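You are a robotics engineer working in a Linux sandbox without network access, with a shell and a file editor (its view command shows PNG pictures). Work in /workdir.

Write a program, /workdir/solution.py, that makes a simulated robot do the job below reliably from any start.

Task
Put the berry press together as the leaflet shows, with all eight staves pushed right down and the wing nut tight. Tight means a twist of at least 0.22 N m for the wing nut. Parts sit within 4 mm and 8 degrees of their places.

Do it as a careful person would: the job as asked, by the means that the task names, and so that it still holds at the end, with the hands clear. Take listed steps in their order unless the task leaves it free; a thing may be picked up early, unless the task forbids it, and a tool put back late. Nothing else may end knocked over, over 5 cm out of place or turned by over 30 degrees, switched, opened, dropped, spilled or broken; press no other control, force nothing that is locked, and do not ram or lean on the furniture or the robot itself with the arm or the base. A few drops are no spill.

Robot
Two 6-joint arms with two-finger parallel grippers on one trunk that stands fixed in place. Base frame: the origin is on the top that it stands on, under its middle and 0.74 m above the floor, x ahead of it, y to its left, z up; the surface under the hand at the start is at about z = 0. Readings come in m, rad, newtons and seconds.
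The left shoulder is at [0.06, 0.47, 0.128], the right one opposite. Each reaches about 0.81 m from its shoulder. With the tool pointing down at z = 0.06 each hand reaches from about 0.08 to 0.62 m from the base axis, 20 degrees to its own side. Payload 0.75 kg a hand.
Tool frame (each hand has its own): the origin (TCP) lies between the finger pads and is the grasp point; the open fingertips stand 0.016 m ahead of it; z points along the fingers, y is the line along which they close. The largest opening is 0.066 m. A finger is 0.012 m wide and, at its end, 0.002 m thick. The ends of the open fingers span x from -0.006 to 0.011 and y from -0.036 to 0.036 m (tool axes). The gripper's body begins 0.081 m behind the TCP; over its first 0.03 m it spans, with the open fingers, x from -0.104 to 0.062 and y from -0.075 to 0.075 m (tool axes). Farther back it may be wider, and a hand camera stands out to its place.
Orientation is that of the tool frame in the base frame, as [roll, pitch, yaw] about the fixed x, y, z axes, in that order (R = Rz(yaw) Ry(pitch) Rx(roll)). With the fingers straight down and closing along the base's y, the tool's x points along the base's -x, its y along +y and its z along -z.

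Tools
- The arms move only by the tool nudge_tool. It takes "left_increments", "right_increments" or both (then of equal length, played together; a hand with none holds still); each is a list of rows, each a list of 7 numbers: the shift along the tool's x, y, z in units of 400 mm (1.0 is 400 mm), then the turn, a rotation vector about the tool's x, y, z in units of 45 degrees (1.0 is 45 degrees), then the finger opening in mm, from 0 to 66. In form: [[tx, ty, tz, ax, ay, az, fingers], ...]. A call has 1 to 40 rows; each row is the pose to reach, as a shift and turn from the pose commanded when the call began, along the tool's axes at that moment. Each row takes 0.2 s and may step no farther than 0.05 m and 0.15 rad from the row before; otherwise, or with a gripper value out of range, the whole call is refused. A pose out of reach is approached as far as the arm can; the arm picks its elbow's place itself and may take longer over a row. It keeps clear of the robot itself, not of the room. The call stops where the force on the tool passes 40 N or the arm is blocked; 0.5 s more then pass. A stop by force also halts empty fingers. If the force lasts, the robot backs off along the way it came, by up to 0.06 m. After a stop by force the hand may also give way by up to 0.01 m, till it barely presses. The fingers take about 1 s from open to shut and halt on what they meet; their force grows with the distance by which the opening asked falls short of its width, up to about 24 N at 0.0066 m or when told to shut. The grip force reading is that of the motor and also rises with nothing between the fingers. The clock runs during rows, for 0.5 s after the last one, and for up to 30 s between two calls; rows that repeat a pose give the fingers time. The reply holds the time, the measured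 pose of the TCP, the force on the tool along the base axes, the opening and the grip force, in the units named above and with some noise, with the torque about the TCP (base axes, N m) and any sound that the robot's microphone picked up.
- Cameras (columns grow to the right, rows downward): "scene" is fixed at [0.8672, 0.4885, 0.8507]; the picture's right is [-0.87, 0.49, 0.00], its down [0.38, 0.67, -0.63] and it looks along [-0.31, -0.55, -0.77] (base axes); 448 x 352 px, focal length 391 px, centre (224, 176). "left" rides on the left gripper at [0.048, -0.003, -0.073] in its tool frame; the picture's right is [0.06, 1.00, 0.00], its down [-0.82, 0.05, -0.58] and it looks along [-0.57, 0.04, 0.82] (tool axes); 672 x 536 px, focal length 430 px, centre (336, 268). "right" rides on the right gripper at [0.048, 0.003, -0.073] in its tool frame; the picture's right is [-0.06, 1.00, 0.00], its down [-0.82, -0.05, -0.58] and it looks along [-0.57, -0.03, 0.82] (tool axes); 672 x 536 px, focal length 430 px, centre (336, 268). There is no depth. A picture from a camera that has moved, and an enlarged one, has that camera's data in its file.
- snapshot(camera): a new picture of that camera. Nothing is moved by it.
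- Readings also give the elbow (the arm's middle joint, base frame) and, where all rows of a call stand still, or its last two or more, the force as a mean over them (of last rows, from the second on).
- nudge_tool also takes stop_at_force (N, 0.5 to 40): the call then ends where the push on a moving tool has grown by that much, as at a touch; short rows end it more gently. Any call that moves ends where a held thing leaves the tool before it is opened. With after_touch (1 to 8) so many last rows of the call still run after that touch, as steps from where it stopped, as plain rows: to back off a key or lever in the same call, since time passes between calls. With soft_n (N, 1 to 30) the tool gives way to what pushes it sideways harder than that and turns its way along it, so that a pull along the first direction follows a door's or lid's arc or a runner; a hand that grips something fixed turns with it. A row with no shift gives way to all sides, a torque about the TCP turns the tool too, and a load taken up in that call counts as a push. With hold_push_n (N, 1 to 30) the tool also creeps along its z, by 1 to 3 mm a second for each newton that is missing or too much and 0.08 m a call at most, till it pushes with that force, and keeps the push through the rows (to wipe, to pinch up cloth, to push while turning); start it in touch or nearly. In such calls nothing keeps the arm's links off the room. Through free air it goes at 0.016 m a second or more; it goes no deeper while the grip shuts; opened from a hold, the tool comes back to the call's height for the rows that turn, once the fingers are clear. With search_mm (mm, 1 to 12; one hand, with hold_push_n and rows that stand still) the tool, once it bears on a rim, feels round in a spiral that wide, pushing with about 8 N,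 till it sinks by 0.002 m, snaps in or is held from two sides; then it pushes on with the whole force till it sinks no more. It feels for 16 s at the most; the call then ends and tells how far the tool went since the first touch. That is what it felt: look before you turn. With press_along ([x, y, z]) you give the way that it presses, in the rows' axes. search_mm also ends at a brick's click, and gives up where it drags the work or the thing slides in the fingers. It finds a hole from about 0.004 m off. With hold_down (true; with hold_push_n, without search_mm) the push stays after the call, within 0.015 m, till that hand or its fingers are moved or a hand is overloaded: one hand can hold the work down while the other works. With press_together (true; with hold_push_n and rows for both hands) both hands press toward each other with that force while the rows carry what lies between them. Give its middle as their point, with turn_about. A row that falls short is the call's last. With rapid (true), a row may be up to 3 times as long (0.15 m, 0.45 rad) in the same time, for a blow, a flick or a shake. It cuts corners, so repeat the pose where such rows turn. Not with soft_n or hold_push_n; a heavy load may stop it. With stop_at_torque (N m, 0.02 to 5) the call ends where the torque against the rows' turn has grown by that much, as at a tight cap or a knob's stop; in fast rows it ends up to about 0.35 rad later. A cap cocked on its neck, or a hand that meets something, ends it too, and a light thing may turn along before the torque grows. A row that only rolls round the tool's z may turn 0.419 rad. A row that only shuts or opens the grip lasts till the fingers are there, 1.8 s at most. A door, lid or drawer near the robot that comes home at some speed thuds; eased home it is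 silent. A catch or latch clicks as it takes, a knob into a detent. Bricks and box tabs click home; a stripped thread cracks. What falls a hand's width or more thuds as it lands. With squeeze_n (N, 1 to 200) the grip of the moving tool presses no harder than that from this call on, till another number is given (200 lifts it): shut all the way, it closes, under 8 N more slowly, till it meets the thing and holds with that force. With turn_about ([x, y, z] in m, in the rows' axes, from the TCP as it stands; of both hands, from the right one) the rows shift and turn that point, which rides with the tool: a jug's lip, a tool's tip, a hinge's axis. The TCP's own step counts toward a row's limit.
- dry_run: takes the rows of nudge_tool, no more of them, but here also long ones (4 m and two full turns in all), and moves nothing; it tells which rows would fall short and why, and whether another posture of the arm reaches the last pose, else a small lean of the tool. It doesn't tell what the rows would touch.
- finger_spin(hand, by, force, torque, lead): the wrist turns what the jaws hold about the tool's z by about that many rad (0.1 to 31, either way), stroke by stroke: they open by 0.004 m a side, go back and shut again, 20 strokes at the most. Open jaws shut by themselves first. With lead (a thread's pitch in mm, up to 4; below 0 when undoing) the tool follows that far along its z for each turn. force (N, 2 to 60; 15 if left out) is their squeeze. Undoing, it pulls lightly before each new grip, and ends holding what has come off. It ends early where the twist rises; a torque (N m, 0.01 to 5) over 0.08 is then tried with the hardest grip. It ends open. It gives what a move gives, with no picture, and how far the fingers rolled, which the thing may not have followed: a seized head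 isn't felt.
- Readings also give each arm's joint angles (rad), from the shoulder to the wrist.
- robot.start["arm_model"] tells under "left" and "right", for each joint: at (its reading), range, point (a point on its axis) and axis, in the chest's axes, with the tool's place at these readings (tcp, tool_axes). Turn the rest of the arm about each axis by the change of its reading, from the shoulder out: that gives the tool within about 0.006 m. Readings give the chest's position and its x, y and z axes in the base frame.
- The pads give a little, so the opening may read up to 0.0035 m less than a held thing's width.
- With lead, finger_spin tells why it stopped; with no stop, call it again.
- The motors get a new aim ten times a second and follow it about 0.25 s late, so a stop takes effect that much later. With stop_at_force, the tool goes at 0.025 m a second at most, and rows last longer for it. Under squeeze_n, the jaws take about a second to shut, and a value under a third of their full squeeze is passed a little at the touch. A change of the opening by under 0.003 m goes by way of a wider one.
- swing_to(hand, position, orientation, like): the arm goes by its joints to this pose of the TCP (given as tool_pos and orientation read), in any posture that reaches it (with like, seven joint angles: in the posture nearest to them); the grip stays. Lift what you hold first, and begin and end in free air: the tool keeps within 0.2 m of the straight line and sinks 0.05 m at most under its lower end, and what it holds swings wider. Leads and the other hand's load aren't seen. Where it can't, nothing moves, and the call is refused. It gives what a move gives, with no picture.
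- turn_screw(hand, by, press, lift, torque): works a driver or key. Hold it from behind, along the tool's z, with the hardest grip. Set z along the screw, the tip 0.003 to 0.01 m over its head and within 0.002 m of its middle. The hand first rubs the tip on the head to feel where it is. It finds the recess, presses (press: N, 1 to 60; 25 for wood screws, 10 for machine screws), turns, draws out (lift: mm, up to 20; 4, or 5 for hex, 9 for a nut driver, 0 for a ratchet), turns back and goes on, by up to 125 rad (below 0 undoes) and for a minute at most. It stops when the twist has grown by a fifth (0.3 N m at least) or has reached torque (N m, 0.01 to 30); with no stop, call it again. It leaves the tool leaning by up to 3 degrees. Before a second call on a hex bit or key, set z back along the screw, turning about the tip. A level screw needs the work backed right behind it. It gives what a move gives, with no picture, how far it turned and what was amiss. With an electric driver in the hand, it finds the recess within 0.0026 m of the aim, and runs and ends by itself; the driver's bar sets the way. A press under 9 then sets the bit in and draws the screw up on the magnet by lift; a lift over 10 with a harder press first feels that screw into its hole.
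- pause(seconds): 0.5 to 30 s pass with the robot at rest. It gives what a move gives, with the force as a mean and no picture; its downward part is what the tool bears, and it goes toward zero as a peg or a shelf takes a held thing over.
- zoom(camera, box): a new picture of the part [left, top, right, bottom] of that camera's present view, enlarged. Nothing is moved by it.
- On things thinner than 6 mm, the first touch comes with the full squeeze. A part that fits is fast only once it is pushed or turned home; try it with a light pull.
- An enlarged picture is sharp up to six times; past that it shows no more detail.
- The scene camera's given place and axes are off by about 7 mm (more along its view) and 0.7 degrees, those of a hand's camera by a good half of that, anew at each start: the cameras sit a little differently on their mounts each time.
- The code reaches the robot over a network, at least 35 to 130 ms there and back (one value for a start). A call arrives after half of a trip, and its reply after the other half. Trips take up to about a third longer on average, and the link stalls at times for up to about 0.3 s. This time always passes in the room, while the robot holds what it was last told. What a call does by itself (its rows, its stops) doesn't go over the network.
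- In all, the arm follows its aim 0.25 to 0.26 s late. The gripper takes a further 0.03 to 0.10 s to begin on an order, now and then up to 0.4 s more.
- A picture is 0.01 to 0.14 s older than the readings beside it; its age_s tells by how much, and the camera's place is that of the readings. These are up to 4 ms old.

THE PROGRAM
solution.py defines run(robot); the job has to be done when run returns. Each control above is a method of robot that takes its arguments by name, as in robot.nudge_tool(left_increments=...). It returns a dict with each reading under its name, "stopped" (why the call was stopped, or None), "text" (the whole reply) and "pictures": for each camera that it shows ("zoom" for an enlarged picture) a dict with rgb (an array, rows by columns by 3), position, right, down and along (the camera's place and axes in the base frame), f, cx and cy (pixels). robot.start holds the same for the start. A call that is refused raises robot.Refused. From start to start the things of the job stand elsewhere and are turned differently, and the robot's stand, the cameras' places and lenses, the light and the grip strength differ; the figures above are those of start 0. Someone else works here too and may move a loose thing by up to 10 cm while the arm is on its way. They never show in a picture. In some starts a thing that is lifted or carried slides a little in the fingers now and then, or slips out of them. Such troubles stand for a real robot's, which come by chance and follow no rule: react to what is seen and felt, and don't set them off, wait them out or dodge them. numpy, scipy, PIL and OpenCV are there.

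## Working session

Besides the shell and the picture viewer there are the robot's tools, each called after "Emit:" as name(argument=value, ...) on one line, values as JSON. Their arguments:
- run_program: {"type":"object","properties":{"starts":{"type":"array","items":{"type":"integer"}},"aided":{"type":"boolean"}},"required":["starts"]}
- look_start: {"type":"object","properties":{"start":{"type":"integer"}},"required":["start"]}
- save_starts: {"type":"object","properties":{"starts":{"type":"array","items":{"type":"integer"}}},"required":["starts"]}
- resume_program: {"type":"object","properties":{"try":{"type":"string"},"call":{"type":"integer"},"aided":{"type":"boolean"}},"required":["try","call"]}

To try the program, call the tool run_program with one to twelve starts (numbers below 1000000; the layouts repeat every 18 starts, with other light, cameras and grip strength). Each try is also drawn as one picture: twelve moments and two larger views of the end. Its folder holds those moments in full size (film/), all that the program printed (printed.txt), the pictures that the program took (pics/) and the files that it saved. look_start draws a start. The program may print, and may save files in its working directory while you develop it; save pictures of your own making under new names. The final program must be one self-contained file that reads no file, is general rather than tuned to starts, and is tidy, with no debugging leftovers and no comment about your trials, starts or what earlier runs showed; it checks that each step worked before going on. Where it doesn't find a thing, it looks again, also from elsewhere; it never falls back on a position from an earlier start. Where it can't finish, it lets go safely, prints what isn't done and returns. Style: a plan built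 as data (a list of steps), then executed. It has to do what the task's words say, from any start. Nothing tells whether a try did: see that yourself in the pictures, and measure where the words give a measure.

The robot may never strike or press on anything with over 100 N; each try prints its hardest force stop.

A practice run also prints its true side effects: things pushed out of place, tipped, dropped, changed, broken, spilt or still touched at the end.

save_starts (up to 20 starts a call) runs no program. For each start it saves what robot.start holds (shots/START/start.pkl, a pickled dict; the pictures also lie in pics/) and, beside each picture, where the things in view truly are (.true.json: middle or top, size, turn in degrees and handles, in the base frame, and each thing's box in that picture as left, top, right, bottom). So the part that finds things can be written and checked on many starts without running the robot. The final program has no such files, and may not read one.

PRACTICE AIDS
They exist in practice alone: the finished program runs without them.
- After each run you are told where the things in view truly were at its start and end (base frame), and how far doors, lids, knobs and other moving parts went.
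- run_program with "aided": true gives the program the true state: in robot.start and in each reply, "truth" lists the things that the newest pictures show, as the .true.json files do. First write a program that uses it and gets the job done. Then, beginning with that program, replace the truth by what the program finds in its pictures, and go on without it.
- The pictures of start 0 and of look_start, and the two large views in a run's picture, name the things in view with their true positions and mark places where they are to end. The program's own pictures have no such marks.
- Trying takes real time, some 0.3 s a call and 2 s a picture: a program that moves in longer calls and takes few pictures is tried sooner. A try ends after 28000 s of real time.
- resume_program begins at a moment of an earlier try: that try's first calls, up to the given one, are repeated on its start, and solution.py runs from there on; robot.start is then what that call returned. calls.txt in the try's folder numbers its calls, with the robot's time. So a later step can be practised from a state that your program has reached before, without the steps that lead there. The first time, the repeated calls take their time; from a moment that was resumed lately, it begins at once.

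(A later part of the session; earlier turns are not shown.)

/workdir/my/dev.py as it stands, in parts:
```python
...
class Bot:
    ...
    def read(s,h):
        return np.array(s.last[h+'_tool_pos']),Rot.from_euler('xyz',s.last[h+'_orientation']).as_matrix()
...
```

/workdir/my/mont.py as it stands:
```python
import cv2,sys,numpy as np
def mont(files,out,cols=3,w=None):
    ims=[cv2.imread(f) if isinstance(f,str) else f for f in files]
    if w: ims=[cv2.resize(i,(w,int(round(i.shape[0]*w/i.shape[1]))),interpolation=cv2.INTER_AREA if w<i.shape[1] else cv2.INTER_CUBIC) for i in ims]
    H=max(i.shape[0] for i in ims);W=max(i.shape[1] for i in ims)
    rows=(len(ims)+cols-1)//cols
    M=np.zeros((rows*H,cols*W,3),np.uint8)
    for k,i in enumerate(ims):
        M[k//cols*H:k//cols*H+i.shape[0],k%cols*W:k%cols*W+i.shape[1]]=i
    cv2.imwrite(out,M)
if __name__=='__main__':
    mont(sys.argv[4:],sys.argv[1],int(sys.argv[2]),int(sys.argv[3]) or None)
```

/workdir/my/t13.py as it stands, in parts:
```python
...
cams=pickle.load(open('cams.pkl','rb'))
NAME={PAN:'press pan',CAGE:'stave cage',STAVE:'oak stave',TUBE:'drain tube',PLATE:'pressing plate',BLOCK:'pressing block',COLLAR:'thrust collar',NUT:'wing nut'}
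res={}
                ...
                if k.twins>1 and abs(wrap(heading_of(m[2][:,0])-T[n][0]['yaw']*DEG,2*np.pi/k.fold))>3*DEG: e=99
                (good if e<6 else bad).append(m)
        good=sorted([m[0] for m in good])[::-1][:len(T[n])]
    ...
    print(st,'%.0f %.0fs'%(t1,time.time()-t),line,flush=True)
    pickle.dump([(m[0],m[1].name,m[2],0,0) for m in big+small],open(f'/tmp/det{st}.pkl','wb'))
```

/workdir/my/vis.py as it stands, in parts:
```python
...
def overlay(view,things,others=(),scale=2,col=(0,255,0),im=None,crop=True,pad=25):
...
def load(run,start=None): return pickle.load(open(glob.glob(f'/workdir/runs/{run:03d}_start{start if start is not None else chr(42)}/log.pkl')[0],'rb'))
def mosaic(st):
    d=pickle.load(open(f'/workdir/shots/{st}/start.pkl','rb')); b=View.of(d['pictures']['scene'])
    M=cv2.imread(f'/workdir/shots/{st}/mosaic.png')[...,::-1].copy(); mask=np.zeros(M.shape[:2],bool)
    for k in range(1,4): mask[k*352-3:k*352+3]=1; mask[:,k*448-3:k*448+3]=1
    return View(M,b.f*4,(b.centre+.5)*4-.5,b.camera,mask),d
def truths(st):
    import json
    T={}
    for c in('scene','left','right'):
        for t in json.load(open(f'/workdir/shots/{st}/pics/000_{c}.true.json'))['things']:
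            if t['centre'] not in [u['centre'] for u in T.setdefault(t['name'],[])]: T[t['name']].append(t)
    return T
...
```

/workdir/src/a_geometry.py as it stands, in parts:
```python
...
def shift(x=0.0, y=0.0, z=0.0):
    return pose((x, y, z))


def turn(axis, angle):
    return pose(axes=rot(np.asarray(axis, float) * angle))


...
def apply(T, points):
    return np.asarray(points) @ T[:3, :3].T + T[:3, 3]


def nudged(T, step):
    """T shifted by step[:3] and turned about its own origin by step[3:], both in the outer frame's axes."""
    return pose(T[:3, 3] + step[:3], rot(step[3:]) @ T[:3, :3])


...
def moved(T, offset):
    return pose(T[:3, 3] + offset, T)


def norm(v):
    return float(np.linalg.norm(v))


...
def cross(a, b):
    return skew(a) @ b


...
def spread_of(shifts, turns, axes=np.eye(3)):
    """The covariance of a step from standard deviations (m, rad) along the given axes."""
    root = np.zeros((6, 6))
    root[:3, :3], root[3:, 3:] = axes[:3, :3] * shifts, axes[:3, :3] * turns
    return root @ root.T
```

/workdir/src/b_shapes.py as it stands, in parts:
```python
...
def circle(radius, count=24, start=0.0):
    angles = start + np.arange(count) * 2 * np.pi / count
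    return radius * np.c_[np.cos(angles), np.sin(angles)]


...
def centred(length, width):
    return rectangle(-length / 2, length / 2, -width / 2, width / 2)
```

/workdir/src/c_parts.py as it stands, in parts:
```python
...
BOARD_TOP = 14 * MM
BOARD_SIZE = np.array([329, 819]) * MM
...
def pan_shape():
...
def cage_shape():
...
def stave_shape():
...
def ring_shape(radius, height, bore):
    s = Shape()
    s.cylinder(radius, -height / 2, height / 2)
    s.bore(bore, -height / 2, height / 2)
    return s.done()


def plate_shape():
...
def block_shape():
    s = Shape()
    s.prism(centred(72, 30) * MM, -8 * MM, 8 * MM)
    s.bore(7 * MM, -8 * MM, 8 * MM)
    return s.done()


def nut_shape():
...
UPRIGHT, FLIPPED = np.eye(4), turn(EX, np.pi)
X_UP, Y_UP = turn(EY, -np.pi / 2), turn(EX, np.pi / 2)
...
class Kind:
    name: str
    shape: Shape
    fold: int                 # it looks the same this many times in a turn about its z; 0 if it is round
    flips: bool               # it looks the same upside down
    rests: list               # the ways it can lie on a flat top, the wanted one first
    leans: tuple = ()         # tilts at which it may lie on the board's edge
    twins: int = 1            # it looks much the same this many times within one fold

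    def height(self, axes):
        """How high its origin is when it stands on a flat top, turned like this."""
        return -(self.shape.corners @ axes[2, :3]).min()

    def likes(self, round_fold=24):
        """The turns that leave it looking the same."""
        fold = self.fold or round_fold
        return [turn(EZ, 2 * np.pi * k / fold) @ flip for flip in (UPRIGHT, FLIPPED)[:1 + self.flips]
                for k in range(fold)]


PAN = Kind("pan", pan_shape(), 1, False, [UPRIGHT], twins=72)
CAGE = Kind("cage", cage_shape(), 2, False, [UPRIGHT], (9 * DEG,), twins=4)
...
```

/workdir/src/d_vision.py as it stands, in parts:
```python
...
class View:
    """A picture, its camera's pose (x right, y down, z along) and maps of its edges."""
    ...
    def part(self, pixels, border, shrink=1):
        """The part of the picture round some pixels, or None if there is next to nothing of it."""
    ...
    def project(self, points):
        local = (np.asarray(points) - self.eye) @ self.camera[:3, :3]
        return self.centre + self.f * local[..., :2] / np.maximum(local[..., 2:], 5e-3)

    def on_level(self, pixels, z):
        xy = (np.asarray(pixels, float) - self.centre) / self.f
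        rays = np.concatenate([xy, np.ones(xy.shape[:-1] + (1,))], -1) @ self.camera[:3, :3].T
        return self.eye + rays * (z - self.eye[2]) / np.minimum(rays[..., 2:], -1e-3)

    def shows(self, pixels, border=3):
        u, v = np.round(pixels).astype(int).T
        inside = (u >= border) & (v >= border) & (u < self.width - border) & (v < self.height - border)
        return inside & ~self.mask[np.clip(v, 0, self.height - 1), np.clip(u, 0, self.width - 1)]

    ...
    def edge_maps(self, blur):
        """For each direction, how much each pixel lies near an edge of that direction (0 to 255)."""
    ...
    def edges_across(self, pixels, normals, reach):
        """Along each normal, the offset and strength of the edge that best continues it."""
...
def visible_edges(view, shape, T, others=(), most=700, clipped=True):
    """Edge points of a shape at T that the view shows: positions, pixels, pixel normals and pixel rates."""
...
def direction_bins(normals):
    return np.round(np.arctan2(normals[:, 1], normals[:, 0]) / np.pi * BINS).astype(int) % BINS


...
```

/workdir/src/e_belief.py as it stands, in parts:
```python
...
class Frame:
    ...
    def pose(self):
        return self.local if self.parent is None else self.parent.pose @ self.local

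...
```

```bash
cd /workdir; cat my/kin.py my/dev.py; cat solution.py | head -80
```

```text
import numpy as np
from dev import rv,lg,Rx,Ry,Rz,DOWN
SIDE={'left':1,'right':-1}
UP=np.hypot(.06,.3); BEND=np.arctan2(.06,.3); FORE=.3; HAND=.1997
LO=np.array([-3.05,-1.81,.035,-3.05,-1.83,-3.05]);HI=np.array([3.05,1.22,3.1,3.05,2.199,3.05])
def shoulder(h): return np.array([.06,.47*SIDE[h],.128])
def fk(h,q):
    s=SIDE[h]
    A=Rz(-s*q[0]); e=shoulder(h)+A@Ry(q[1]+BEND)@[0,0,UP]
    B=A@Ry(q[1]+q[2]); w=e+B@[0,0,FORE]
    R=B@Rz(-s*q[3])@Ry(q[4])@Rz(-s*q[5])
    return w+R[:,2]*HAND,R,e,w
def ik(h,p,R):
    s=SIDE[h]; w=p-R[:,2]*HAND-shoulder(h)
    r=np.hypot(w[0],w[1]); d=np.linalg.norm(w); hd=np.arctan2(w[1],w[0])
    c=(d*d-UP**2-FORE**2)/(2*UP*FORE)
    if abs(c)>1: return []
    g=np.arccos(c); a=np.arctan2(r,w[2])-np.arctan2(FORE*np.sin(g),UP+FORE*np.cos(g))
    q1,q2,q3=-s*hd,a-BEND,g+BEND
    M=(Rz(hd)@Ry(q2+q3)).T@R
    out=[]
    for sg in(1,-1):
        b=sg*np.arccos(np.clip(M[2,2],-1,1)); u=np.arctan2(sg*M[1,2],sg*M[0,2]); v=np.arctan2(sg*M[2,1],-sg*M[2,0])
        q=np.array([q1,q2,q3,-s*u,b,-s*v])
        if np.all(q>LO)&np.all(q<HI): out.append(q)
    return out
import numpy as np, pickle, time
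from scipy.spatial.transform import Rotation as Rot
np.set_printoptions(precision=4,suppress=True,linewidth=170)
def rv(v): return Rot.from_rotvec(v).as_matrix()
def lg(R): return Rot.from_matrix(R).as_rotvec()
def Rz(a): return rv([0,0,a])
def Ry(a): return rv([0,a,0])
def Rx(a): return rv([a,0,0])
DOWN=np.diag([-1.,1,-1])
D=np.radians
class Bot:
    def __init__(s,robot):
        s.r=robot; s.last=robot.start; s.cmd={h:s.read(h) for h in('left','right')}; s.g={'left':66,'right':66}; s.log=[]
    def read(s,h):
        return np.array(s.last[h+'_tool_pos']),Rot.from_euler('xyz',s.last[h+'_orientation']).as_matrix()
    def swing(s,h,p,R):
        s.last=s.r.swing_to(hand=h,position=list(map(float,p)),orientation=Rot.from_matrix(R).as_euler('xyz').tolist()); s.cmd[h]=(np.array(p,float),R)
    def move(s,h,p,R=None,g=None,step=0.04,hold=0,**k):
        p0,R0=s.cmd[h]; p=np.array(p,float)
        if R is None:R=R0
        if g is not None:s.g[h]=g
        import kin
        if not kin.ik(h,p,R): print('UNREACHABLE',p); return None
        d=R0.T@(p-p0); w=lg(R0.T@R)
        n=int(max(1,np.ceil(np.linalg.norm(d)/step),np.ceil(np.linalg.norm(w)/0.14)))
        rows=[[*(d*i/n/0.4).tolist(),*(w*i/n/(np.pi/4)).tolist(),s.g[h]] for i in list(range(1,n+1))+[n]*hold]
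        s.last=s.r.nudge_tool(**{h+'_increments':rows},**k); s.cmd[h]=(p,R)
        return s.last
    def err(s,h,p=None,R=None):
        if p is None:p,R=s.cmd[h]
        q,Q=s.read(h); return (q-p)*1000,np.degrees(lg(Q@R.T))
    def snap(s,cam,tag='',box=None):
        r=s.r.snapshot(camera=cam) if box is None else s.r.zoom(camera=cam,box=box)
        pic=list(r['pictures'].values())[0]
        s.log.append(dict(tag=tag,cam=cam,pic=pic,state={k:v for k,v in s.last.items() if k not in('pictures','text')}))
        return pic
    def zoom_at(s,p,size,tag=''):
        c=s.r.start['pictures']['scene']; d=np.array(p)-c['position']; z=d@c['along']
        u=c['cx']+c['f']*(d@c['right'])/z; v=c['cy']+c['f']*(d@c['down'])/z; r=c['f']*size/z/2
        return s.snap('scene',tag,[int(max(0,u-r*1.27)),int(max(0,v-r)),int(min(448,u+r*1.27)),int(min(352,v+r))])
    def save(s,n='log.pkl'): pickle.dump(s.log,open(n,'wb'))
    def look_at(s,h,p,yaw,pitch,dist,off=0.3,tag=''):
        # camera ray at angle off from tool z passes through p
        R=Rz(yaw)@Ry(pitch)@DOWN
        cam=np.array([0.048,0,-0.073]); ray=np.array([-np.sin(off),0,np.cos(off)])
        t=np.array(p)-R@(cam+ray*dist)
        if s.move(h,t,R,hold=2) is None: return
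        print(tag,t,*s.err(h),s.last['stopped'],s.last[h+'_joint angles'])
        return s.snap(h,tag)

def tool(heading,tilt,roll=0): return Rz(heading)@Ry(-tilt)@DOWN@Rz(roll)
def truth(r):
    T={}
    for t in r['truth']: T.setdefault(t['name'],[]).append(t)
    return T
import sys; sys.path.insert(0,'/workdir/my')
from dev import *
import kin, os, re
def run(robot):
    b=Bot(robot); h='right'
    def ik(h,p,R): return [q for q in kin.ik(h,np.array(p),R) if q[4]>0][0]
    C={}
    def go(h,qs,g=66,**k):
        p0,R0,_,_=kin.fk(h,C[h]); rows=[]
        for q in qs:
            p,R,_,_=kin.fk(h,q); rows.append([*(R0.T@(p-p0)/.4).tolist(),*(lg(R0.T@R)/(np.pi/4)).tolist(),g])
        r=robot.nudge_tool(**{h+'_increments':rows},**k); C[h]=qs[-1]; b.last=r
        return np.delete(r[h+'_joint angles'],2)
    rng=np.random.default_rng(0)
    C[h]=ik(h,[.42,-.2,.22],tool(.6,0,0)); b.swing(h,*kin.fk(h,C[h])[:2])
    for name,nrow,dl,hold in(('fast',1,.025,1),('slow',6,.025,1),('slowshort',5,.012,0)):
      for p,roll in(([.42,-.2,.2],0),([.39,-.22,.19],1.2)):
        Q=ik(h,p,tool(.6,0,roll)); s=np.sign(ik(h,np.array(p)-[0,0,.01],tool(.6,0,roll))-Q); s[[0,3,5]]=[1,1,1]
        cmd=Q.copy()
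        for it in range(6):
            back=cmd-s*(dl+np.array([.006,.02,.016,.008,.008,.008]))
            n=int(np.abs(back-C[h]).max()/.06)+1
            q=go(h,[C[h]+(back-C[h])*k/n for k in range(1,n+1)]+[back]+[back+(cmd-back)*k/nrow for k in range(1,nrow+1)]+[cmd]*hold)
            print(name,((q-Q)*1000).round(0),((kin.fk(h,q)[0]-p)*1000).round(1),((cmd-Q)*1000).round(0) if it==5 else '')
            cmd=cmd-(q-Q)*(1 if it<2 else .6)
    zl=np.array([.3,-.7071,-.64]); zl/=np.linalg.norm(zl); zr=zl*[1,-1,1]; w=np.cross(zl,zr); w/=np.linalg.norm(w); zr=np.cross(w,zl)
    P=np.array([.42,.03,.30])
    RL=[np.c_[np.cross(y,zl),y,zl] for y in(w,-w)]; RL=[R for R in RL if R[:,0]@zr<0][0]
    RR=[np.c_[np.cross(y,zr),y,zr] for y in(zl,-zl)]
    print([kin.ik('right',P,R) for R in RR],kin.ik('left',P,RL))
    RR=min(RR,key=lambda R:abs(ik('right',P,R)[5]) if kin.ik('right',P,R) else 9)
    b.swing('right',P-zr*.13,RR); b.swing('left',P,RL); b.move('left',P,g=28,hold=3)
    for d in(.09,.07,.055,.045):
        r=b.move('right',P-zr*d,g=30,hold=2); print(d,*b.err('right'),*b.err('left'),r['stopped'],r['text'][:150] if d==.045 else '')
    b.snap('right');b.snap('left');b.zoom_at(P+[0,0,.05],.4); b.save()
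```

View /workdir/my/scenes0.png

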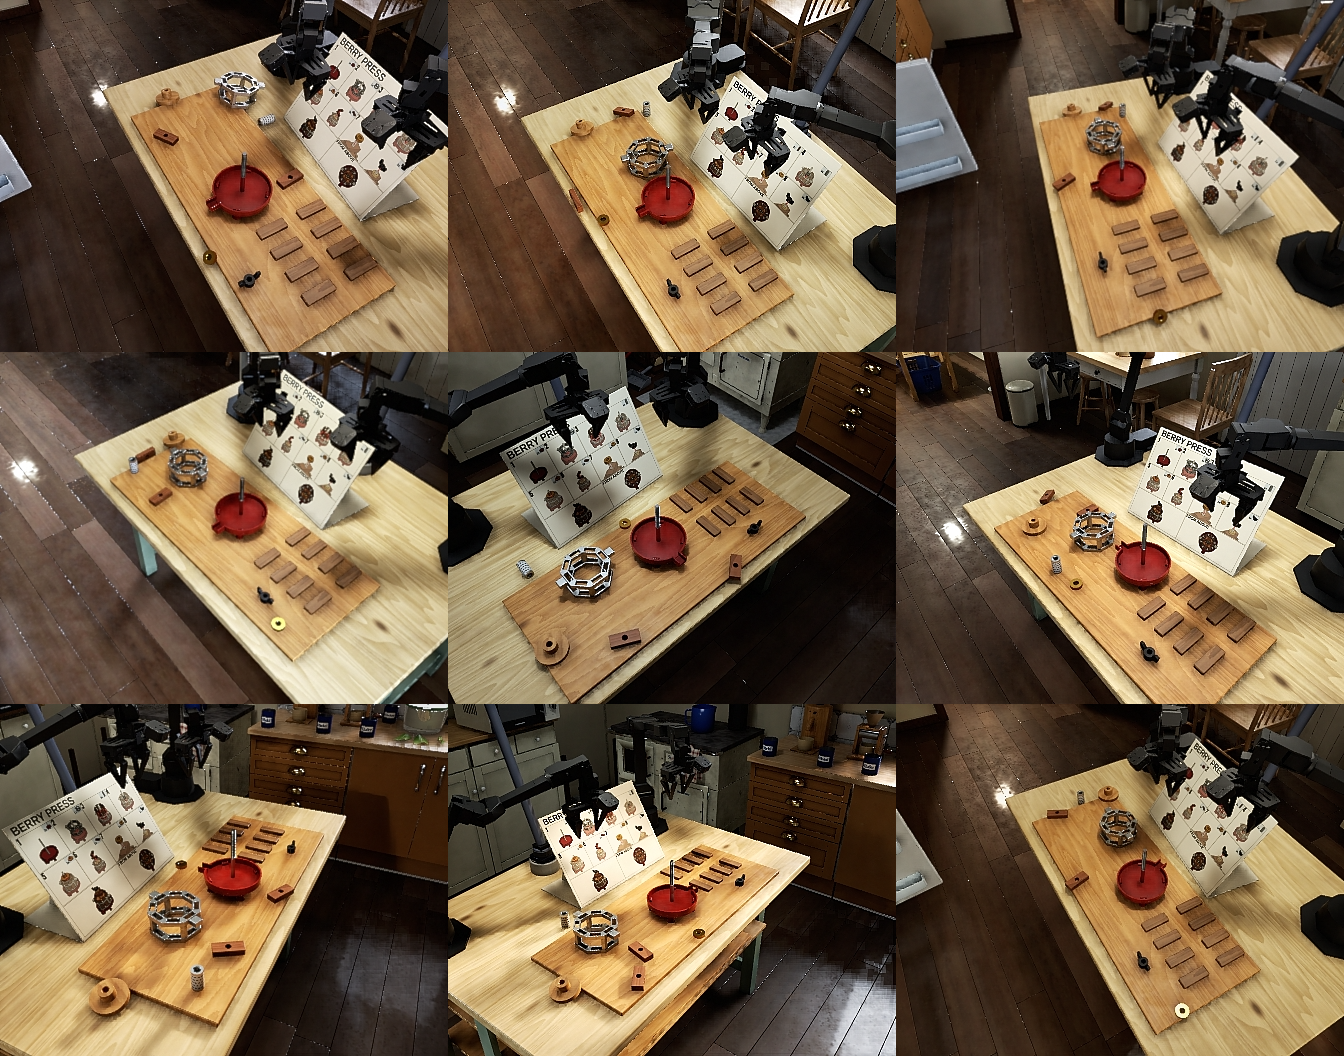

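View /workdir/shots/0/mosaic.png

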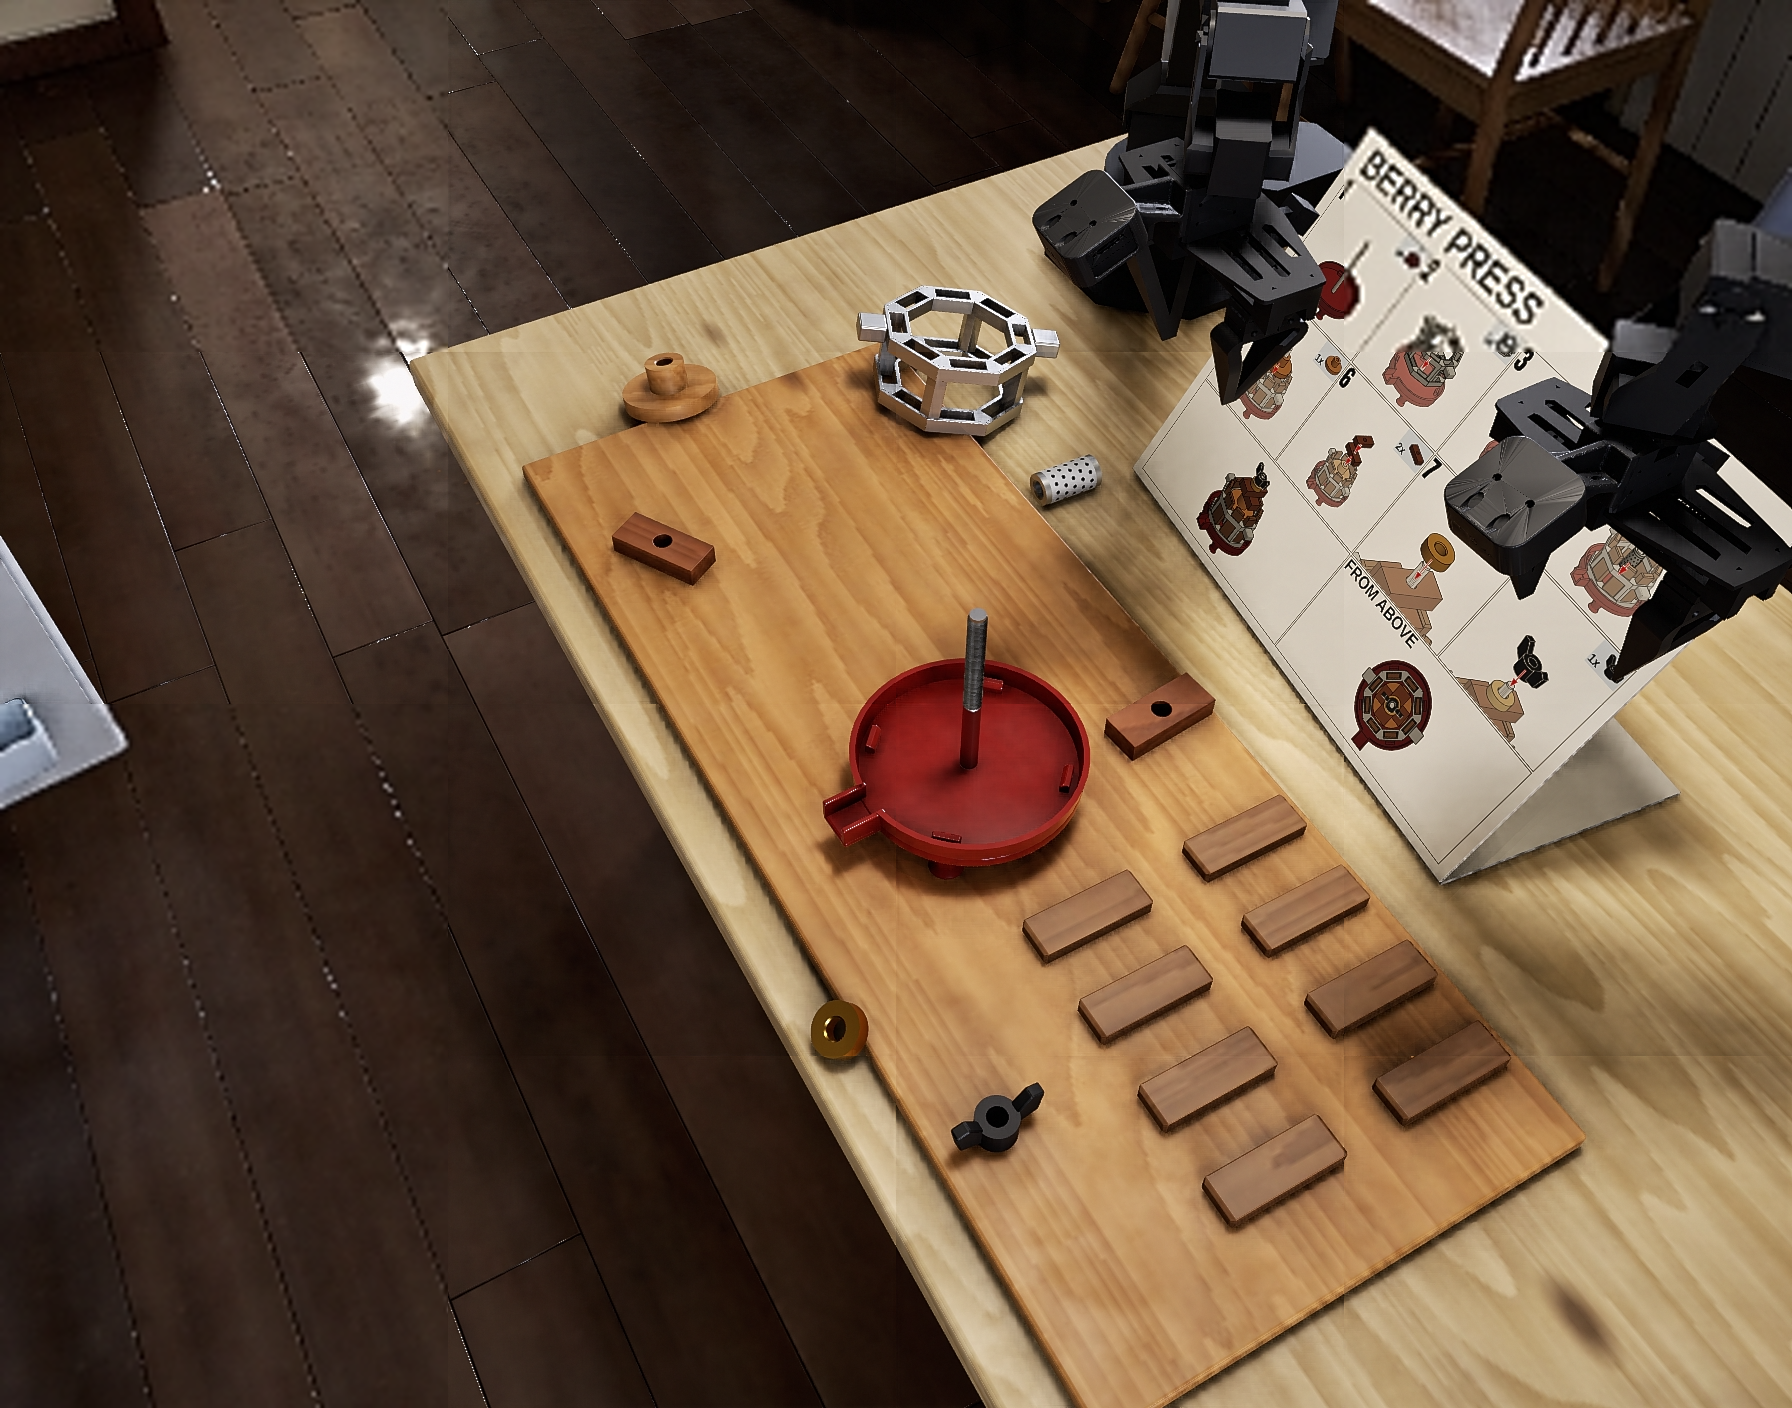

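View /workdir/start0/pics/000_left.png

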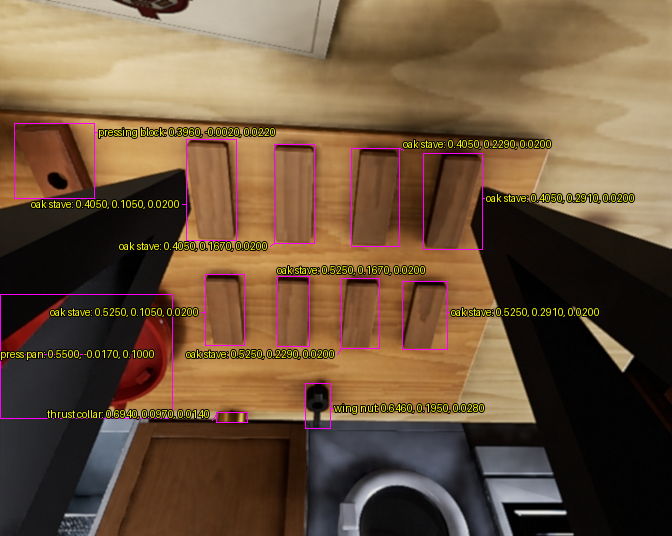

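```bash
cd /workdir/my; export OMP_NUM_THREADS=1 OPENBLAS_NUM_THREADS=1; cat > t15.py <<'EOF'
from vis import *
cams=pickle.load(open('cams.pkl','rb'))
R={'oak stave':9,'drain tube':9,'pressing plate':28,'pressing block':14,'thrust collar':14,'wing nut':11,'press pan':0}
rows={}
def feat(c,ref):
    l=np.log(c+10.)-np.log(ref+10.)
    return np.array([l[:2].mean(),l[0]-l[1],l[1]-l[2]])
for st in range(18):
    v,d=mosaic(st); v.camera,F=cams[st]; T=truths(st); board=F@shift(.0557,-.2465)
    P=apply(board,np.c_[(np.random.rand(3000,2)-.5)*BOARD_SIZE,np.full(3000,.014)]); px=v.project(P); px=px[v.shows(px)].round().astype(int)
    ref=np.median(v.rgb[px[:,1],px[:,0]],0)
    P=apply(board,np.c_[(np.random.rand(3000,2)-.5)*[.3,.1]+[0,-.48],np.full(3000,.0)]); px=v.project(P); px=px[v.shows(px)].round().astype(int)
    rows.setdefault('table',[]).append(feat(np.median(v.rgb[px[:,1],px[:,0]],0),ref))
    rows.setdefault('board',[]).append(feat(ref,np.ones(3)*150))
    for n,r in R.items():
        for t in T[n]:
            c=np.array(t['centre'])
            if n=='press pan': c[2]=.05; r=40
            p=v.project(c); s=v.f/norm(c-v.eye)*r*MM
            q=(p+s*circle(1,16)[:,None]*np.array([.3,.6,.8,1])[:,None]).reshape(-1,2); q=q[v.shows(q)].round().astype(int)
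            if len(q): rows.setdefault(n,[]).append(feat(np.median(v.rgb[q[:,1],q[:,0]],0),ref))
for n,r in rows.items():
    r=np.array(r); print(n); print(np.percentile(r,[0,10,50,90,100],axis=0).T.round(2))
EOF
python3 t15.py
cat > t16.py <<'EOF'
from vis import *
cams=pickle.load(open('cams.pkl','rb'))
ims=[]
for n in ('drain tube','thrust collar','pressing plate'):
  for st in range(18):
    v,d=mosaic(st); v.camera,F=cams[st]; T=truths(st)
    p=v.project(np.array(T[n][0]['centre'])).astype(int); im=np.pad(v.rgb,((70,70),(70,70),(0,0)))[p[1]:p[1]+140,p[0]:p[0]+140,::-1]
    ims.append(np.ascontiguousarray(im))
cv2.imwrite('a.png',np.vstack([np.hstack(ims[k:k+9]) for k in range(0,54,9)]))
EOF
python3 t16.py
```

```text
table
[[-0.    0.05  0.11  0.2   0.2 ]
 [-0.2  -0.19 -0.17 -0.12 -0.06]
 [-0.27 -0.25 -0.22 -0.19 -0.17]]
board
[[0.03 0.06 0.16 0.28 0.47]
 [0.07 0.21 0.25 0.31 0.35]
 [0.32 0.42 0.45 0.53 0.59]]
oak stave
[[-1.07 -0.42 -0.12 -0.05  0.03]
 [-0.22 -0.03  0.01  0.09  0.27]
 [-0.39 -0.19 -0.13 -0.04  0.08]]
drain tube
[[-0.47 -0.32 -0.12  0.2   0.21]
 [-0.31 -0.28 -0.18 -0.07  0.15]
 [-0.5  -0.48 -0.38 -0.18 -0.08]]
pressing plate
[[-0.19 -0.16 -0.07 -0.    0.06]
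 [-0.03  0.01  0.05  0.07  0.1 ]
 [-0.09 -0.06  0.04  0.1   0.15]]
pressing block
[[-0.82 -0.57 -0.3  -0.13 -0.04]
 [ 0.04  0.11  0.2   0.31  0.37]
 [-0.27 -0.17 -0.08  0.04  0.13]]
thrust collar
[[-0.94 -0.78 -0.26  0.22  0.37]
 [-0.25 -0.17  0.03  0.11  0.17]
 [-0.41  0.16  0.43  0.63  0.73]]
wing nut
[[-1.9  -1.39 -0.91 -0.78 -0.72]
 [-0.28 -0.26 -0.22 -0.13  0.24]
 [-0.52 -0.48 -0.43 -0.35 -0.14]]
press pan
[[-0.85 -0.83 -0.65 -0.58 -0.57]
 [ 0.82  0.87  0.94  1.14  1.2 ]
 [-0.43 -0.38 -0.31 -0.25 -0.19]]
```

View /workdir/my/a.png

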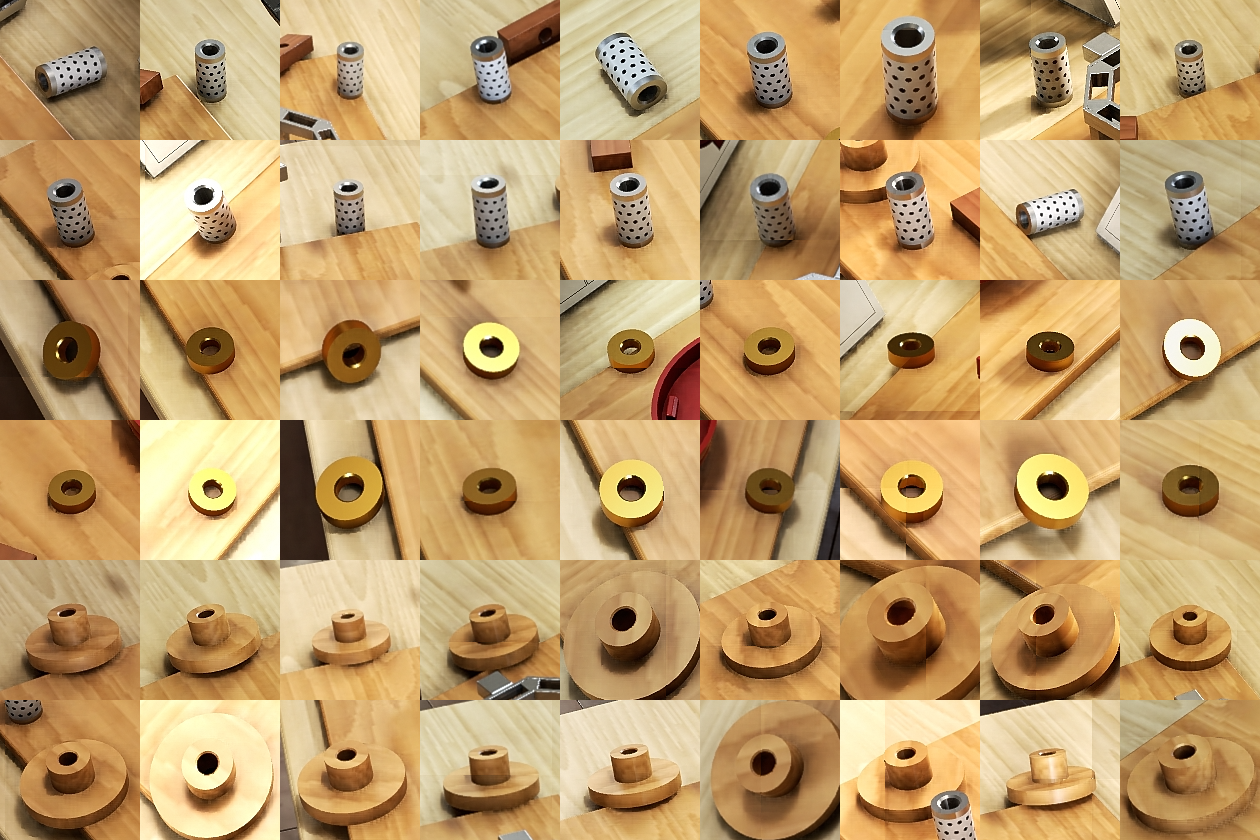

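```bash
cd /workdir; python3 - <<'EOF'
import re
p='src/c_parts.py'; s=open(p).read()
s=s.replace('''    rests: list               # the ways it can lie on a flat top, the wanted one first
''','''    rests: list               # the ways it can lie on a flat top, the wanted one first
    tint: tuple               # its colour against the board's (lightness, redness, yellowness), and the leeway in each
''')
i=s.index('PAN = Kind(')
s=s[:i]+'''PAN = Kind("pan", pan_shape(), 1, False, [UPRIGHT], ((-0.7, 0.95, -0.3), (0.4, 0.35, 0.25)), twins=72)
CAGE = Kind("cage", cage_shape(), 2, False, [UPRIGHT], ((-0.2, -0.2, -0.35), (0.7, 0.2, 0.25)), (9 * DEG,), twins=4)
STAVE = Kind("stave", stave_shape(), 2, True, [X_UP, Y_UP], ((-0.2, 0.02, -0.13), (0.4, 0.09, 0.12)), (20 * DEG,))
TUBE = Kind("drain tube", ring_shape(13 * MM, 50 * MM, 8.2 * MM), 0, True, [UPRIGHT, X_UP],
            ((-0.1, -0.24, -0.46), (0.45, 0.11, 0.13)), (18 * DEG,))
PLATE = Kind("pressing plate", plate_shape(), 0, False, [UPRIGHT], ((-0.1, 0.05, 0.03), (0.35, 0.09, 0.12)), (14 * DEG,))
BLOCK = Kind("pressing block", block_shape(), 2, True, [UPRIGHT, Y_UP], ((-0.35, 0.22, -0.07), (0.4, 0.12, 0.14)),
             (15 * DEG, 29 * DEG))
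COLLAR = Kind("thrust collar", ring_shape(17 * MM, 10 * MM, 7.8 * MM), 0, True, [UPRIGHT],
              ((-0.3, 0.0, 0.48), (0.7, 0.2, 0.25)), (30 * DEG, 50 * DEG))
NUT = Kind("wing nut", nut_shape(), 2, False, [UPRIGHT], ((-1.1, -0.21, -0.42), (0.45, 0.15, 0.17)))
'''
open(p,'w').write(s)
EOF
cat > src/f_finding.py <<'EOF'


# ---------------------------------------------------------------- finding things anywhere in a picture

CELL = 0.115


def beyond_board(board, points):
    """How far points lie outside the board's outline (below 0 inside it)."""
    return (np.abs(apply(inv(board), points)[..., :2]) - BOARD_SIZE / 2).max(-1)


def tints(rgb):
    """Lightness, redness and yellowness."""
    return np.log(np.asarray(rgb, np.float32) + 10) @ np.float32([[0.5, 1, 0], [0.5, -1, 1], [0, 0, -1]])


def board_tint(view, board):
    grid = np.stack(np.meshgrid(*[np.linspace(-0.5, 0.5, 70) * size for size in BOARD_SIZE], BOARD_TOP), -1)
    pixels = view.project(apply(board, grid.reshape(-1, 3)))
    u, v = pixels[view.shows(pixels)].round().astype(int).T
    return np.median(tints(view.rgb[v, u]), 0) if len(u) > 30 else tints([210, 160, 100])


def likeness(kind, rgb, reference):
    """How well colours suit a kind of thing, from 0 to 1; a glare says little either way."""
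    middle, leeway = np.float32(kind.tint)
    suit = np.exp(-0.5 * (((tints(rgb) - reference - middle) / leeway) ** 2).sum(-1))
    return np.maximum(suit, 0.5 * (np.asarray(rgb)[..., :2].min(-1) > 245))


def face_pixels(view, shape, T, count=50):
    """Pixels that lie well within a shape's picture."""
    inner = np.vstack([piece.mean(0) + share * (piece - piece.mean(0)) for piece in shape.pieces for share in (0.6, 0.8)])
    return view.project(apply(T, inner[np.random.default_rng(0).permutation(len(inner))[:count]]))


def outline_of(view, shape, T):
    return cv2.convexHull(np.clip(view.project(apply(T, shape.corners)), -9999, 9999).astype(np.float32))


def lying_ways(kind, board, place):
    """Ways in which a kind of thing may be turned at a place: flat, or leaning off a near edge of the board."""
    ways = [(np.eye(4), rest) for rest in kind.rests]
    local = apply(inv(board), place)
    for k in range(2):
        if abs(abs(local[k]) - BOARD_SIZE[k] / 2) < CELL / 2 + 0.02:
            ways += [(turn(cross(EZ, board[:3, k]) * np.sign(local[k]), lean), kind.rests[0]) for lean in kind.leans]
    for tilt, rest in ways:
        if rest is UPRIGHT:
            span = 2 * np.pi / (kind.fold * kind.twins) if kind.fold else 0.1
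        else:
            span = np.pi if kind.flips else 2 * np.pi
        for yaw in np.arange(0, span - 0.01, 9 * DEG):
            yield tilt @ turn(EZ, yaw) @ rest


def candidates_in_cell(view, kinds, board, place, reference):
    """The best matches [(merit, kind, pose)] of the kinds' outlines and colours in one square of the table."""
    square = place + np.c_[centred(CELL, CELL), np.zeros(4)]
    if ((square - view.eye) @ view.camera[:3, 2]).min() < 0.05 or not view.shows(view.project([*square, place])).any():
        return
    scale = view.f / ((place - view.eye) @ view.camera[:3, 2])
    shrink = max(1, round(1.45 * MM * scale))
    border = int(max(kind.shape.radius + norm(kind.shape.middle) for kind in kinds) * scale / shrink) + 25
    near = view.part(view.project(square), border * shrink, shrink)
    if near is None:
        return
    corners = np.clip(near.project(square), 0, [near.width - 1, near.height - 1]).astype(int)
    low, size = corners.min(0), np.ptp(corners, axis=0) + 1
    maps = near.edge_maps(2).astype(np.int16)
    maps = np.pad(maps - maps.sum(0, np.int16) // (2 * BINS), ((0, 0), (border, border), (border, border)))
    windows = np.lib.stride_tricks.sliding_window_view(maps, size[::-1], (1, 2))

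    def corners_of(pixels):
        return (low + border + np.round(pixels - near.project(place)).astype(int).clip(-border, border)).T[::-1]

    for kind in kinds:
        suits = np.pad(likeness(kind, cv2.blur(near.rgb, (3, 3)), reference) * ~near.mask, border)
        if cv2.blur(suits, (9, 9)).max() < 0.25:
            continue
        suits = np.lib.stride_tricks.sliding_window_view(suits.astype(np.float32), size[::-1])
        best, which, poses = np.zeros(size[::-1], np.float32), np.zeros(size[::-1], int), []
        for way in lying_ways(kind, board, place):
            T = pose(place + EZ * kind.height(way), way)
            _, pixels, normals, _ = visible_edges(near, kind.shape, T, most=int(60 + 1500 * kind.shape.radius), clipped=False)
            v, u = corners_of(pixels)
            main = np.abs(normals @ np.linalg.eigh(normals.T @ normals)[1][:, 1]) > 0.85
            bins = direction_bins(normals)
            merit = np.minimum(*(windows[bins[g], v[g], u[g]].sum(0, np.int16) / np.float32(128 * max(g.sum(), 8))
                                 for g in (main, ~main)))
            merit *= 0.3 + suits[tuple(corners_of(face_pixels(near, kind.shape, T, 16)))].mean(0)
            which[merit > best] = len(poses)
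            best = np.maximum(best, merit)
            poses.append(T)
        peaks = (best == cv2.dilate(best, np.ones((13, 13), np.uint8))) & (best > 0.1)
        for v, u in np.argwhere(peaks):
            T = moved(poses[which[v, u]], near.on_level(low + [u, v], place[2]) - place)
            yield float(best[v, u]), kind, T


def shared(outline, other):
    """The share of a convex outline's area that another covers."""
    return cv2.intersectConvexConvex(outline, other)[0] / max(cv2.contourArea(outline), 1)


def covered(view, bodies):
    """The view with the bodies' outlines masked."""
    mask = view.mask.astype(np.uint8)
    for shape, T in bodies:
        for corners in shape.pieces:
            points = apply(T, corners)
            if ((points - view.eye) @ view.camera[:3, 2]).min() > 5 * MM:
                cv2.fillConvexPoly(mask, cv2.convexHull(view.project(points).round().astype(np.int32)), 1)
    grown = cv2.dilate(mask, np.ones((5, 5), np.uint8)) > 0
    return View(view.rgb, view.f, view.centre, view.camera, grown)


def best_twin(view, kind, T, others):
    """Of the turns in which a thing looks much the same, the one that matches best."""
    near = view.part(view.project(apply(T, kind.shape.corners)), 30)

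    def score(twin):
        _, pixels, normals, _ = visible_edges(near, kind.shape, twin, others)
        gaps, strengths = near.edges_across(pixels, normals, 3)
        return np.mean(strengths * np.exp(-0.5 * (gaps / 2) ** 2))

    return max((T @ turn(EZ, 2 * np.pi * k / (kind.fold * kind.twins)) for k in range(kind.twins)), key=score)


def colour_score(view, kind, T, reference):
    pixels = face_pixels(view, kind.shape, T)
    u, v = pixels[view.shows(pixels)].round().astype(int).T
    return float(np.percentile(likeness(kind, view.rgb[v, u], reference), 60)) if len(u) else 0.0


def refined(view, kind, T, board, others, reference):
    """A rough match made exact: (score, kind, pose)."""
    leaning = kind.leans and abs(beyond_board(board, T[:3, 3])) < kind.shape.radius + 0.01
    tilt = (7 if leaning else 0.7) * DEG
    spread = spread_of(3 * MM, np.array([tilt, tilt, 5 * DEG]))
    match = fit(view, [(kind.shape, T)], T[:3, 3], spread, others)
    if kind.twins > 1 and match.score > 0.3:
        T = best_twin(view, kind, nudged(T, match.step), others)
        match = fit(view, [(kind.shape, T)], T[:3, 3], spread / 2, others)
    T = nudged(T, match.step)
    whole = len(visible_edges(view, kind.shape, T, clipped=False)[0])
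    colour = min(1, 0.4 + 1.5 * colour_score(view, kind, T, reference))
    return match.score * min(1, match.count / (0.6 * whole + 1)) * colour, kind, T


def spot(view, wanted, board, places, others):
    """Matches [(score, kind, pose)] for the wanted things {kind: number}, the best first."""
    reference = board_tint(view, board)
    rough = sorted((c for place in places for c in candidates_in_cell(view, list(wanted), board, place, reference)),
                   key=lambda c: -c[0])
    matches = []
    for kind, number in wanted.items():
        tried = []
        for T in (c[2] for c in rough if c[1] is kind):
            apart = max(15 * MM, 0.4 * kind.shape.radius)
            if len(tried) < number + (2 if kind.twins > 1 else 5) and all(norm(T[:3, 3] - p) > apart for p in tried):
                tried.append(T[:3, 3])
                matches.append(refined(view, kind, T, board, others, reference))
    return sorted(matches, key=lambda m: -m[0])
EOF
cd my; sed -i 's/L=board@shift(-.21,.03); f=max.*L=nudged(L,f.step)/L=board@shift(-.23,.01); f,L=max(((fit(small,[(LEAFLET,L@shift(y=y))],apply(L,[0,y,0]),spread_of(np.array([.012,.03,.001]),np.array([.3,.3,6])*DEG)),L@shift(y=y)) for y in (-.08,0,.08)),key=lambda f:f[0].score); L=nudged(L,f.step)/; s/if e<6 else/if e<9 else/' t13.py
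export OMP_NUM_THREADS=1 OPENBLAS_NUM_THREADS=1; python3 t13.py 0 1 2 3 4 5 6 7 8 > /tmp/o1 & python3 t13.py 9 10 11 12 13 14 15 16 17 > /tmp/o2; wait; cat /tmp/o1 /tmp/o2
```

```text
0 10 28s leaf 0.73 [-0.242  0.026] -7 pan 0.56|0.08 cage 0.65|0.22 stav 0.67|0.61 tube 0.71|0.31 plat 0.75|0.26 bloc 0.85|0.39 coll 0.80|0.39 nut 0.78|0.24
1 9 30s leaf 0.77 [-0.21   0.075] 3 pan 0.55|0.00 cage 0.75|0.17 stav 0.70|0.51 tube 0.83|0.39 plat 0.71|0.26 bloc 0.84|0.39 coll 0.84|0.37 nut 0.74|0.27
2 9 29s leaf 0.71 [-0.245  0.041] 3 pan 0.57|0.21 cage 0.73|0.22 stav 0.61|0.56 tube 0.76|0.27 plat 0.61|0.19 bloc 0.78|0.47 coll 0.76|0.49 nut 0.70|0.25
3 8 28s leaf 0.68 [-0.234 -0.04 ] -8 pan 0.56|0.15 cage 0.68|0.33 stav 0.69|0.47 tube 0.82|0.36 plat!! 0.00|0.26 bloc 0.44|0.53 coll 0.89|0.49 nut 0.78|0.38
4 10 28s leaf 0.77 [-0.246 -0.005] 5 pan 0.53|0.16 cage 0.83|0.22 stav!! 0.47|0.60 tube 0.82|0.42 plat 0.75|0.29 bloc 0.51|0.52 coll 0.89|0.51 nut 0.59|0.25
5 8 28s leaf 0.83 [-0.246  0.004] 4 pan 0.55|0.24 cage 0.79|0.27 stav!! 0.71|0.50 tube 0.77|0.37 plat 0.82|0.24 bloc 0.79|0.40 coll 0.83|0.35 nut 0.80|0.33
6 8 28s leaf 0.80 [-0.224 -0.119] 0 pan!! 0.00|0.53 cage 0.70|0.27 stav!! 0.88|0.56 tube 0.53|0.48 plat 0.84|0.35 bloc 0.85|0.49 coll 0.93|0.40 nut 0.68|0.18
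7 9 26s leaf 0.83 [-0.235  0.052] -1 pan 0.60|0.10 cage 0.76|0.19 stav!! 0.85|0.50 tube 0.31|0.22 plat 0.75|0.36 bloc 0.82|0.48 coll 0.89|0.33 nut 0.26|0.24
8 9 29s leaf 0.68 [-0.218 -0.059] -6 pan 0.65|0.00 cage 0.74|0.33 stav 0.67|0.65 tube 0.55|0.35 plat 0.85|0.29 bloc 0.85|0.51 coll 0.88|0.49 nut 0.76|0.24
9 8 26s leaf 0.73 [-0.23   0.062] 9 pan 0.58|0.00 cage 0.66|0.25 stav 0.69|0.51 tube 0.57|0.48 plat 0.84|0.25 bloc 0.51|0.45 coll 0.88|0.49 nut 0.78|0.26
10 9 32s leaf 0.60 [-0.222 -0.11 ] -4 pan 0.53|0.13 cage 0.80|0.14 stav!! 0.41|0.61 tube!! 0.00|0.31 plat 0.68|0.27 bloc 0.70|0.58 coll 0.48|0.52 nut 0.57|0.28
11 7 25s leaf 0.72 [-0.214  0.051] 2 pan 0.58|0.00 cage 0.54|0.24 stav 0.65|0.43 tube 0.47|0.33 plat 0.81|0.21 bloc 0.85|0.44 coll 0.92|0.39 nut 0.76|0.26
12 8 22s leaf 0.54 [-0.225 -0.072] 4 pan 0.61|0.15 cage 0.74|0.26 stav 0.72|0.39 tube 0.86|0.48 plat!! 0.00|0.23 bloc 0.88|0.45 coll 0.85|0.57 nut 0.77|0.30
13 8 27s leaf 0.72 [-0.227  0.131] 6 pan 0.58|0.00 cage 0.65|0.24 stav 0.66|0.48 tube 0.36|0.46 plat 0.39|0.24 bloc 0.49|0.41 coll 0.53|0.62 nut 0.79|0.21
14 8 25s leaf 0.65 [-0.23 -0.11] -1 pan 0.53|0.00 cage 0.73|0.19 stav!! 0.63|0.64 tube 0.30|0.28 plat 0.70|0.32 bloc 0.75|0.57 coll 0.50|0.40 nut 0.74|0.22
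15 8 24s leaf 0.79 [-0.21   0.039] 5 pan 0.59|0.10 cage 0.69|0.24 stav!! 0.64|0.51 tube 0.75|0.31 plat 0.68|0.19 bloc 0.85|0.47 coll 0.52|0.34 nut 0.76|0.30
16 9 29s leaf 0.77 [-0.245 -0.032] 5 pan 0.55|0.00 cage 0.68|0.27 stav 0.74|0.51 tube 0.67|0.35 plat!! 0.00|0.23 bloc 0.73|0.48 coll 0.88|0.38 nut 0.80|0.24
17 8 27s leaf 0.73 [-0.253  0.004] 5 pan 0.54|0.17 cage 0.75|0.22 stav 0.67|0.56 tube 0.68|0.38 plat 0.68|0.29 bloc 0.70|0.49 coll 0.91|0.36 nut 0.79|0.30
```

```bash
cd /workdir/my; export OMP_NUM_THREADS=1 OPENBLAS_NUM_THREADS=1; cat > t17.py <<'EOF'
from vis import *
cams=pickle.load(open('cams.pkl','rb'))
K={k.name:k for k in (PAN,CAGE,STAVE,TUBE,PLATE,BLOCK,COLLAR,NUT)}
NAME={PAN:'press pan',CAGE:'stave cage',STAVE:'oak stave',TUBE:'drain tube',PLATE:'pressing plate',BLOCK:'pressing block',COLLAR:'thrust collar',NUT:'wing nut'}
ims=[]
for a in sys.argv[1:]:
    st,key=a.split(':'); st=int(st); kind=[k for k in NAME if key in k.name][0]
    v,d=mosaic(st); v.camera,F=cams[st]; T=truths(st)
    det=[m for m in pickle.load(open(f'/tmp/det{st}.pkl','rb')) if m[1]==kind.name]
    def near(t): return max([m for m in det if norm(v.project(m[2][:3,3])-v.project(t['centre']))<(25 if kind is not PAN else 200)]or[(0,0,None)],key=lambda m:m[0])
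    t=min(T[NAME[kind]],key=lambda t:near(t)[0]); m=near(t)
    im=cv2.resize(np.ascontiguousarray(v.rgb[...,::-1]),None,fx=2,fy=2,interpolation=cv2.INTER_CUBIC)
    if m[2] is not None: overlay(v,[(kind.shape,m[2])],scale=2,im=im,crop=False)
    p=(v.project(t['centre'])*2).astype(int); r=int(max(110,2.6*kind.shape.radius*v.f/norm(v.eye-t['centre'])))
    c=cv2.resize(np.pad(im,((r,r),(r,r),(0,0)))[p[1]:p[1]+2*r,p[0]:p[0]+2*r],(300,300),interpolation=cv2.INTER_AREA)
    cv2.putText(c,'%s %.2f'%(a,m[0]),(5,20),0,.6,(255,0,255),2); ims.append(c)
while len(ims)%5: ims.append(ims[0]*0)
cv2.imwrite('a.png',np.vstack([np.hstack(ims[k:k+5]) for k in range(0,len(ims),5)]))
EOF
python3 t17.py 3:plate 12:plate 16:plate 13:plate 6:pan 10:tube 7:tube 13:tube 14:tube 7:nut 3:block 4:block 9:block 13:block 10:collar 13:collar 14:collar 15:collar 4:stave 5:stave 6:stave 7:stave 10:stave 14:stave 15:stave
```

```text
(no output)
```

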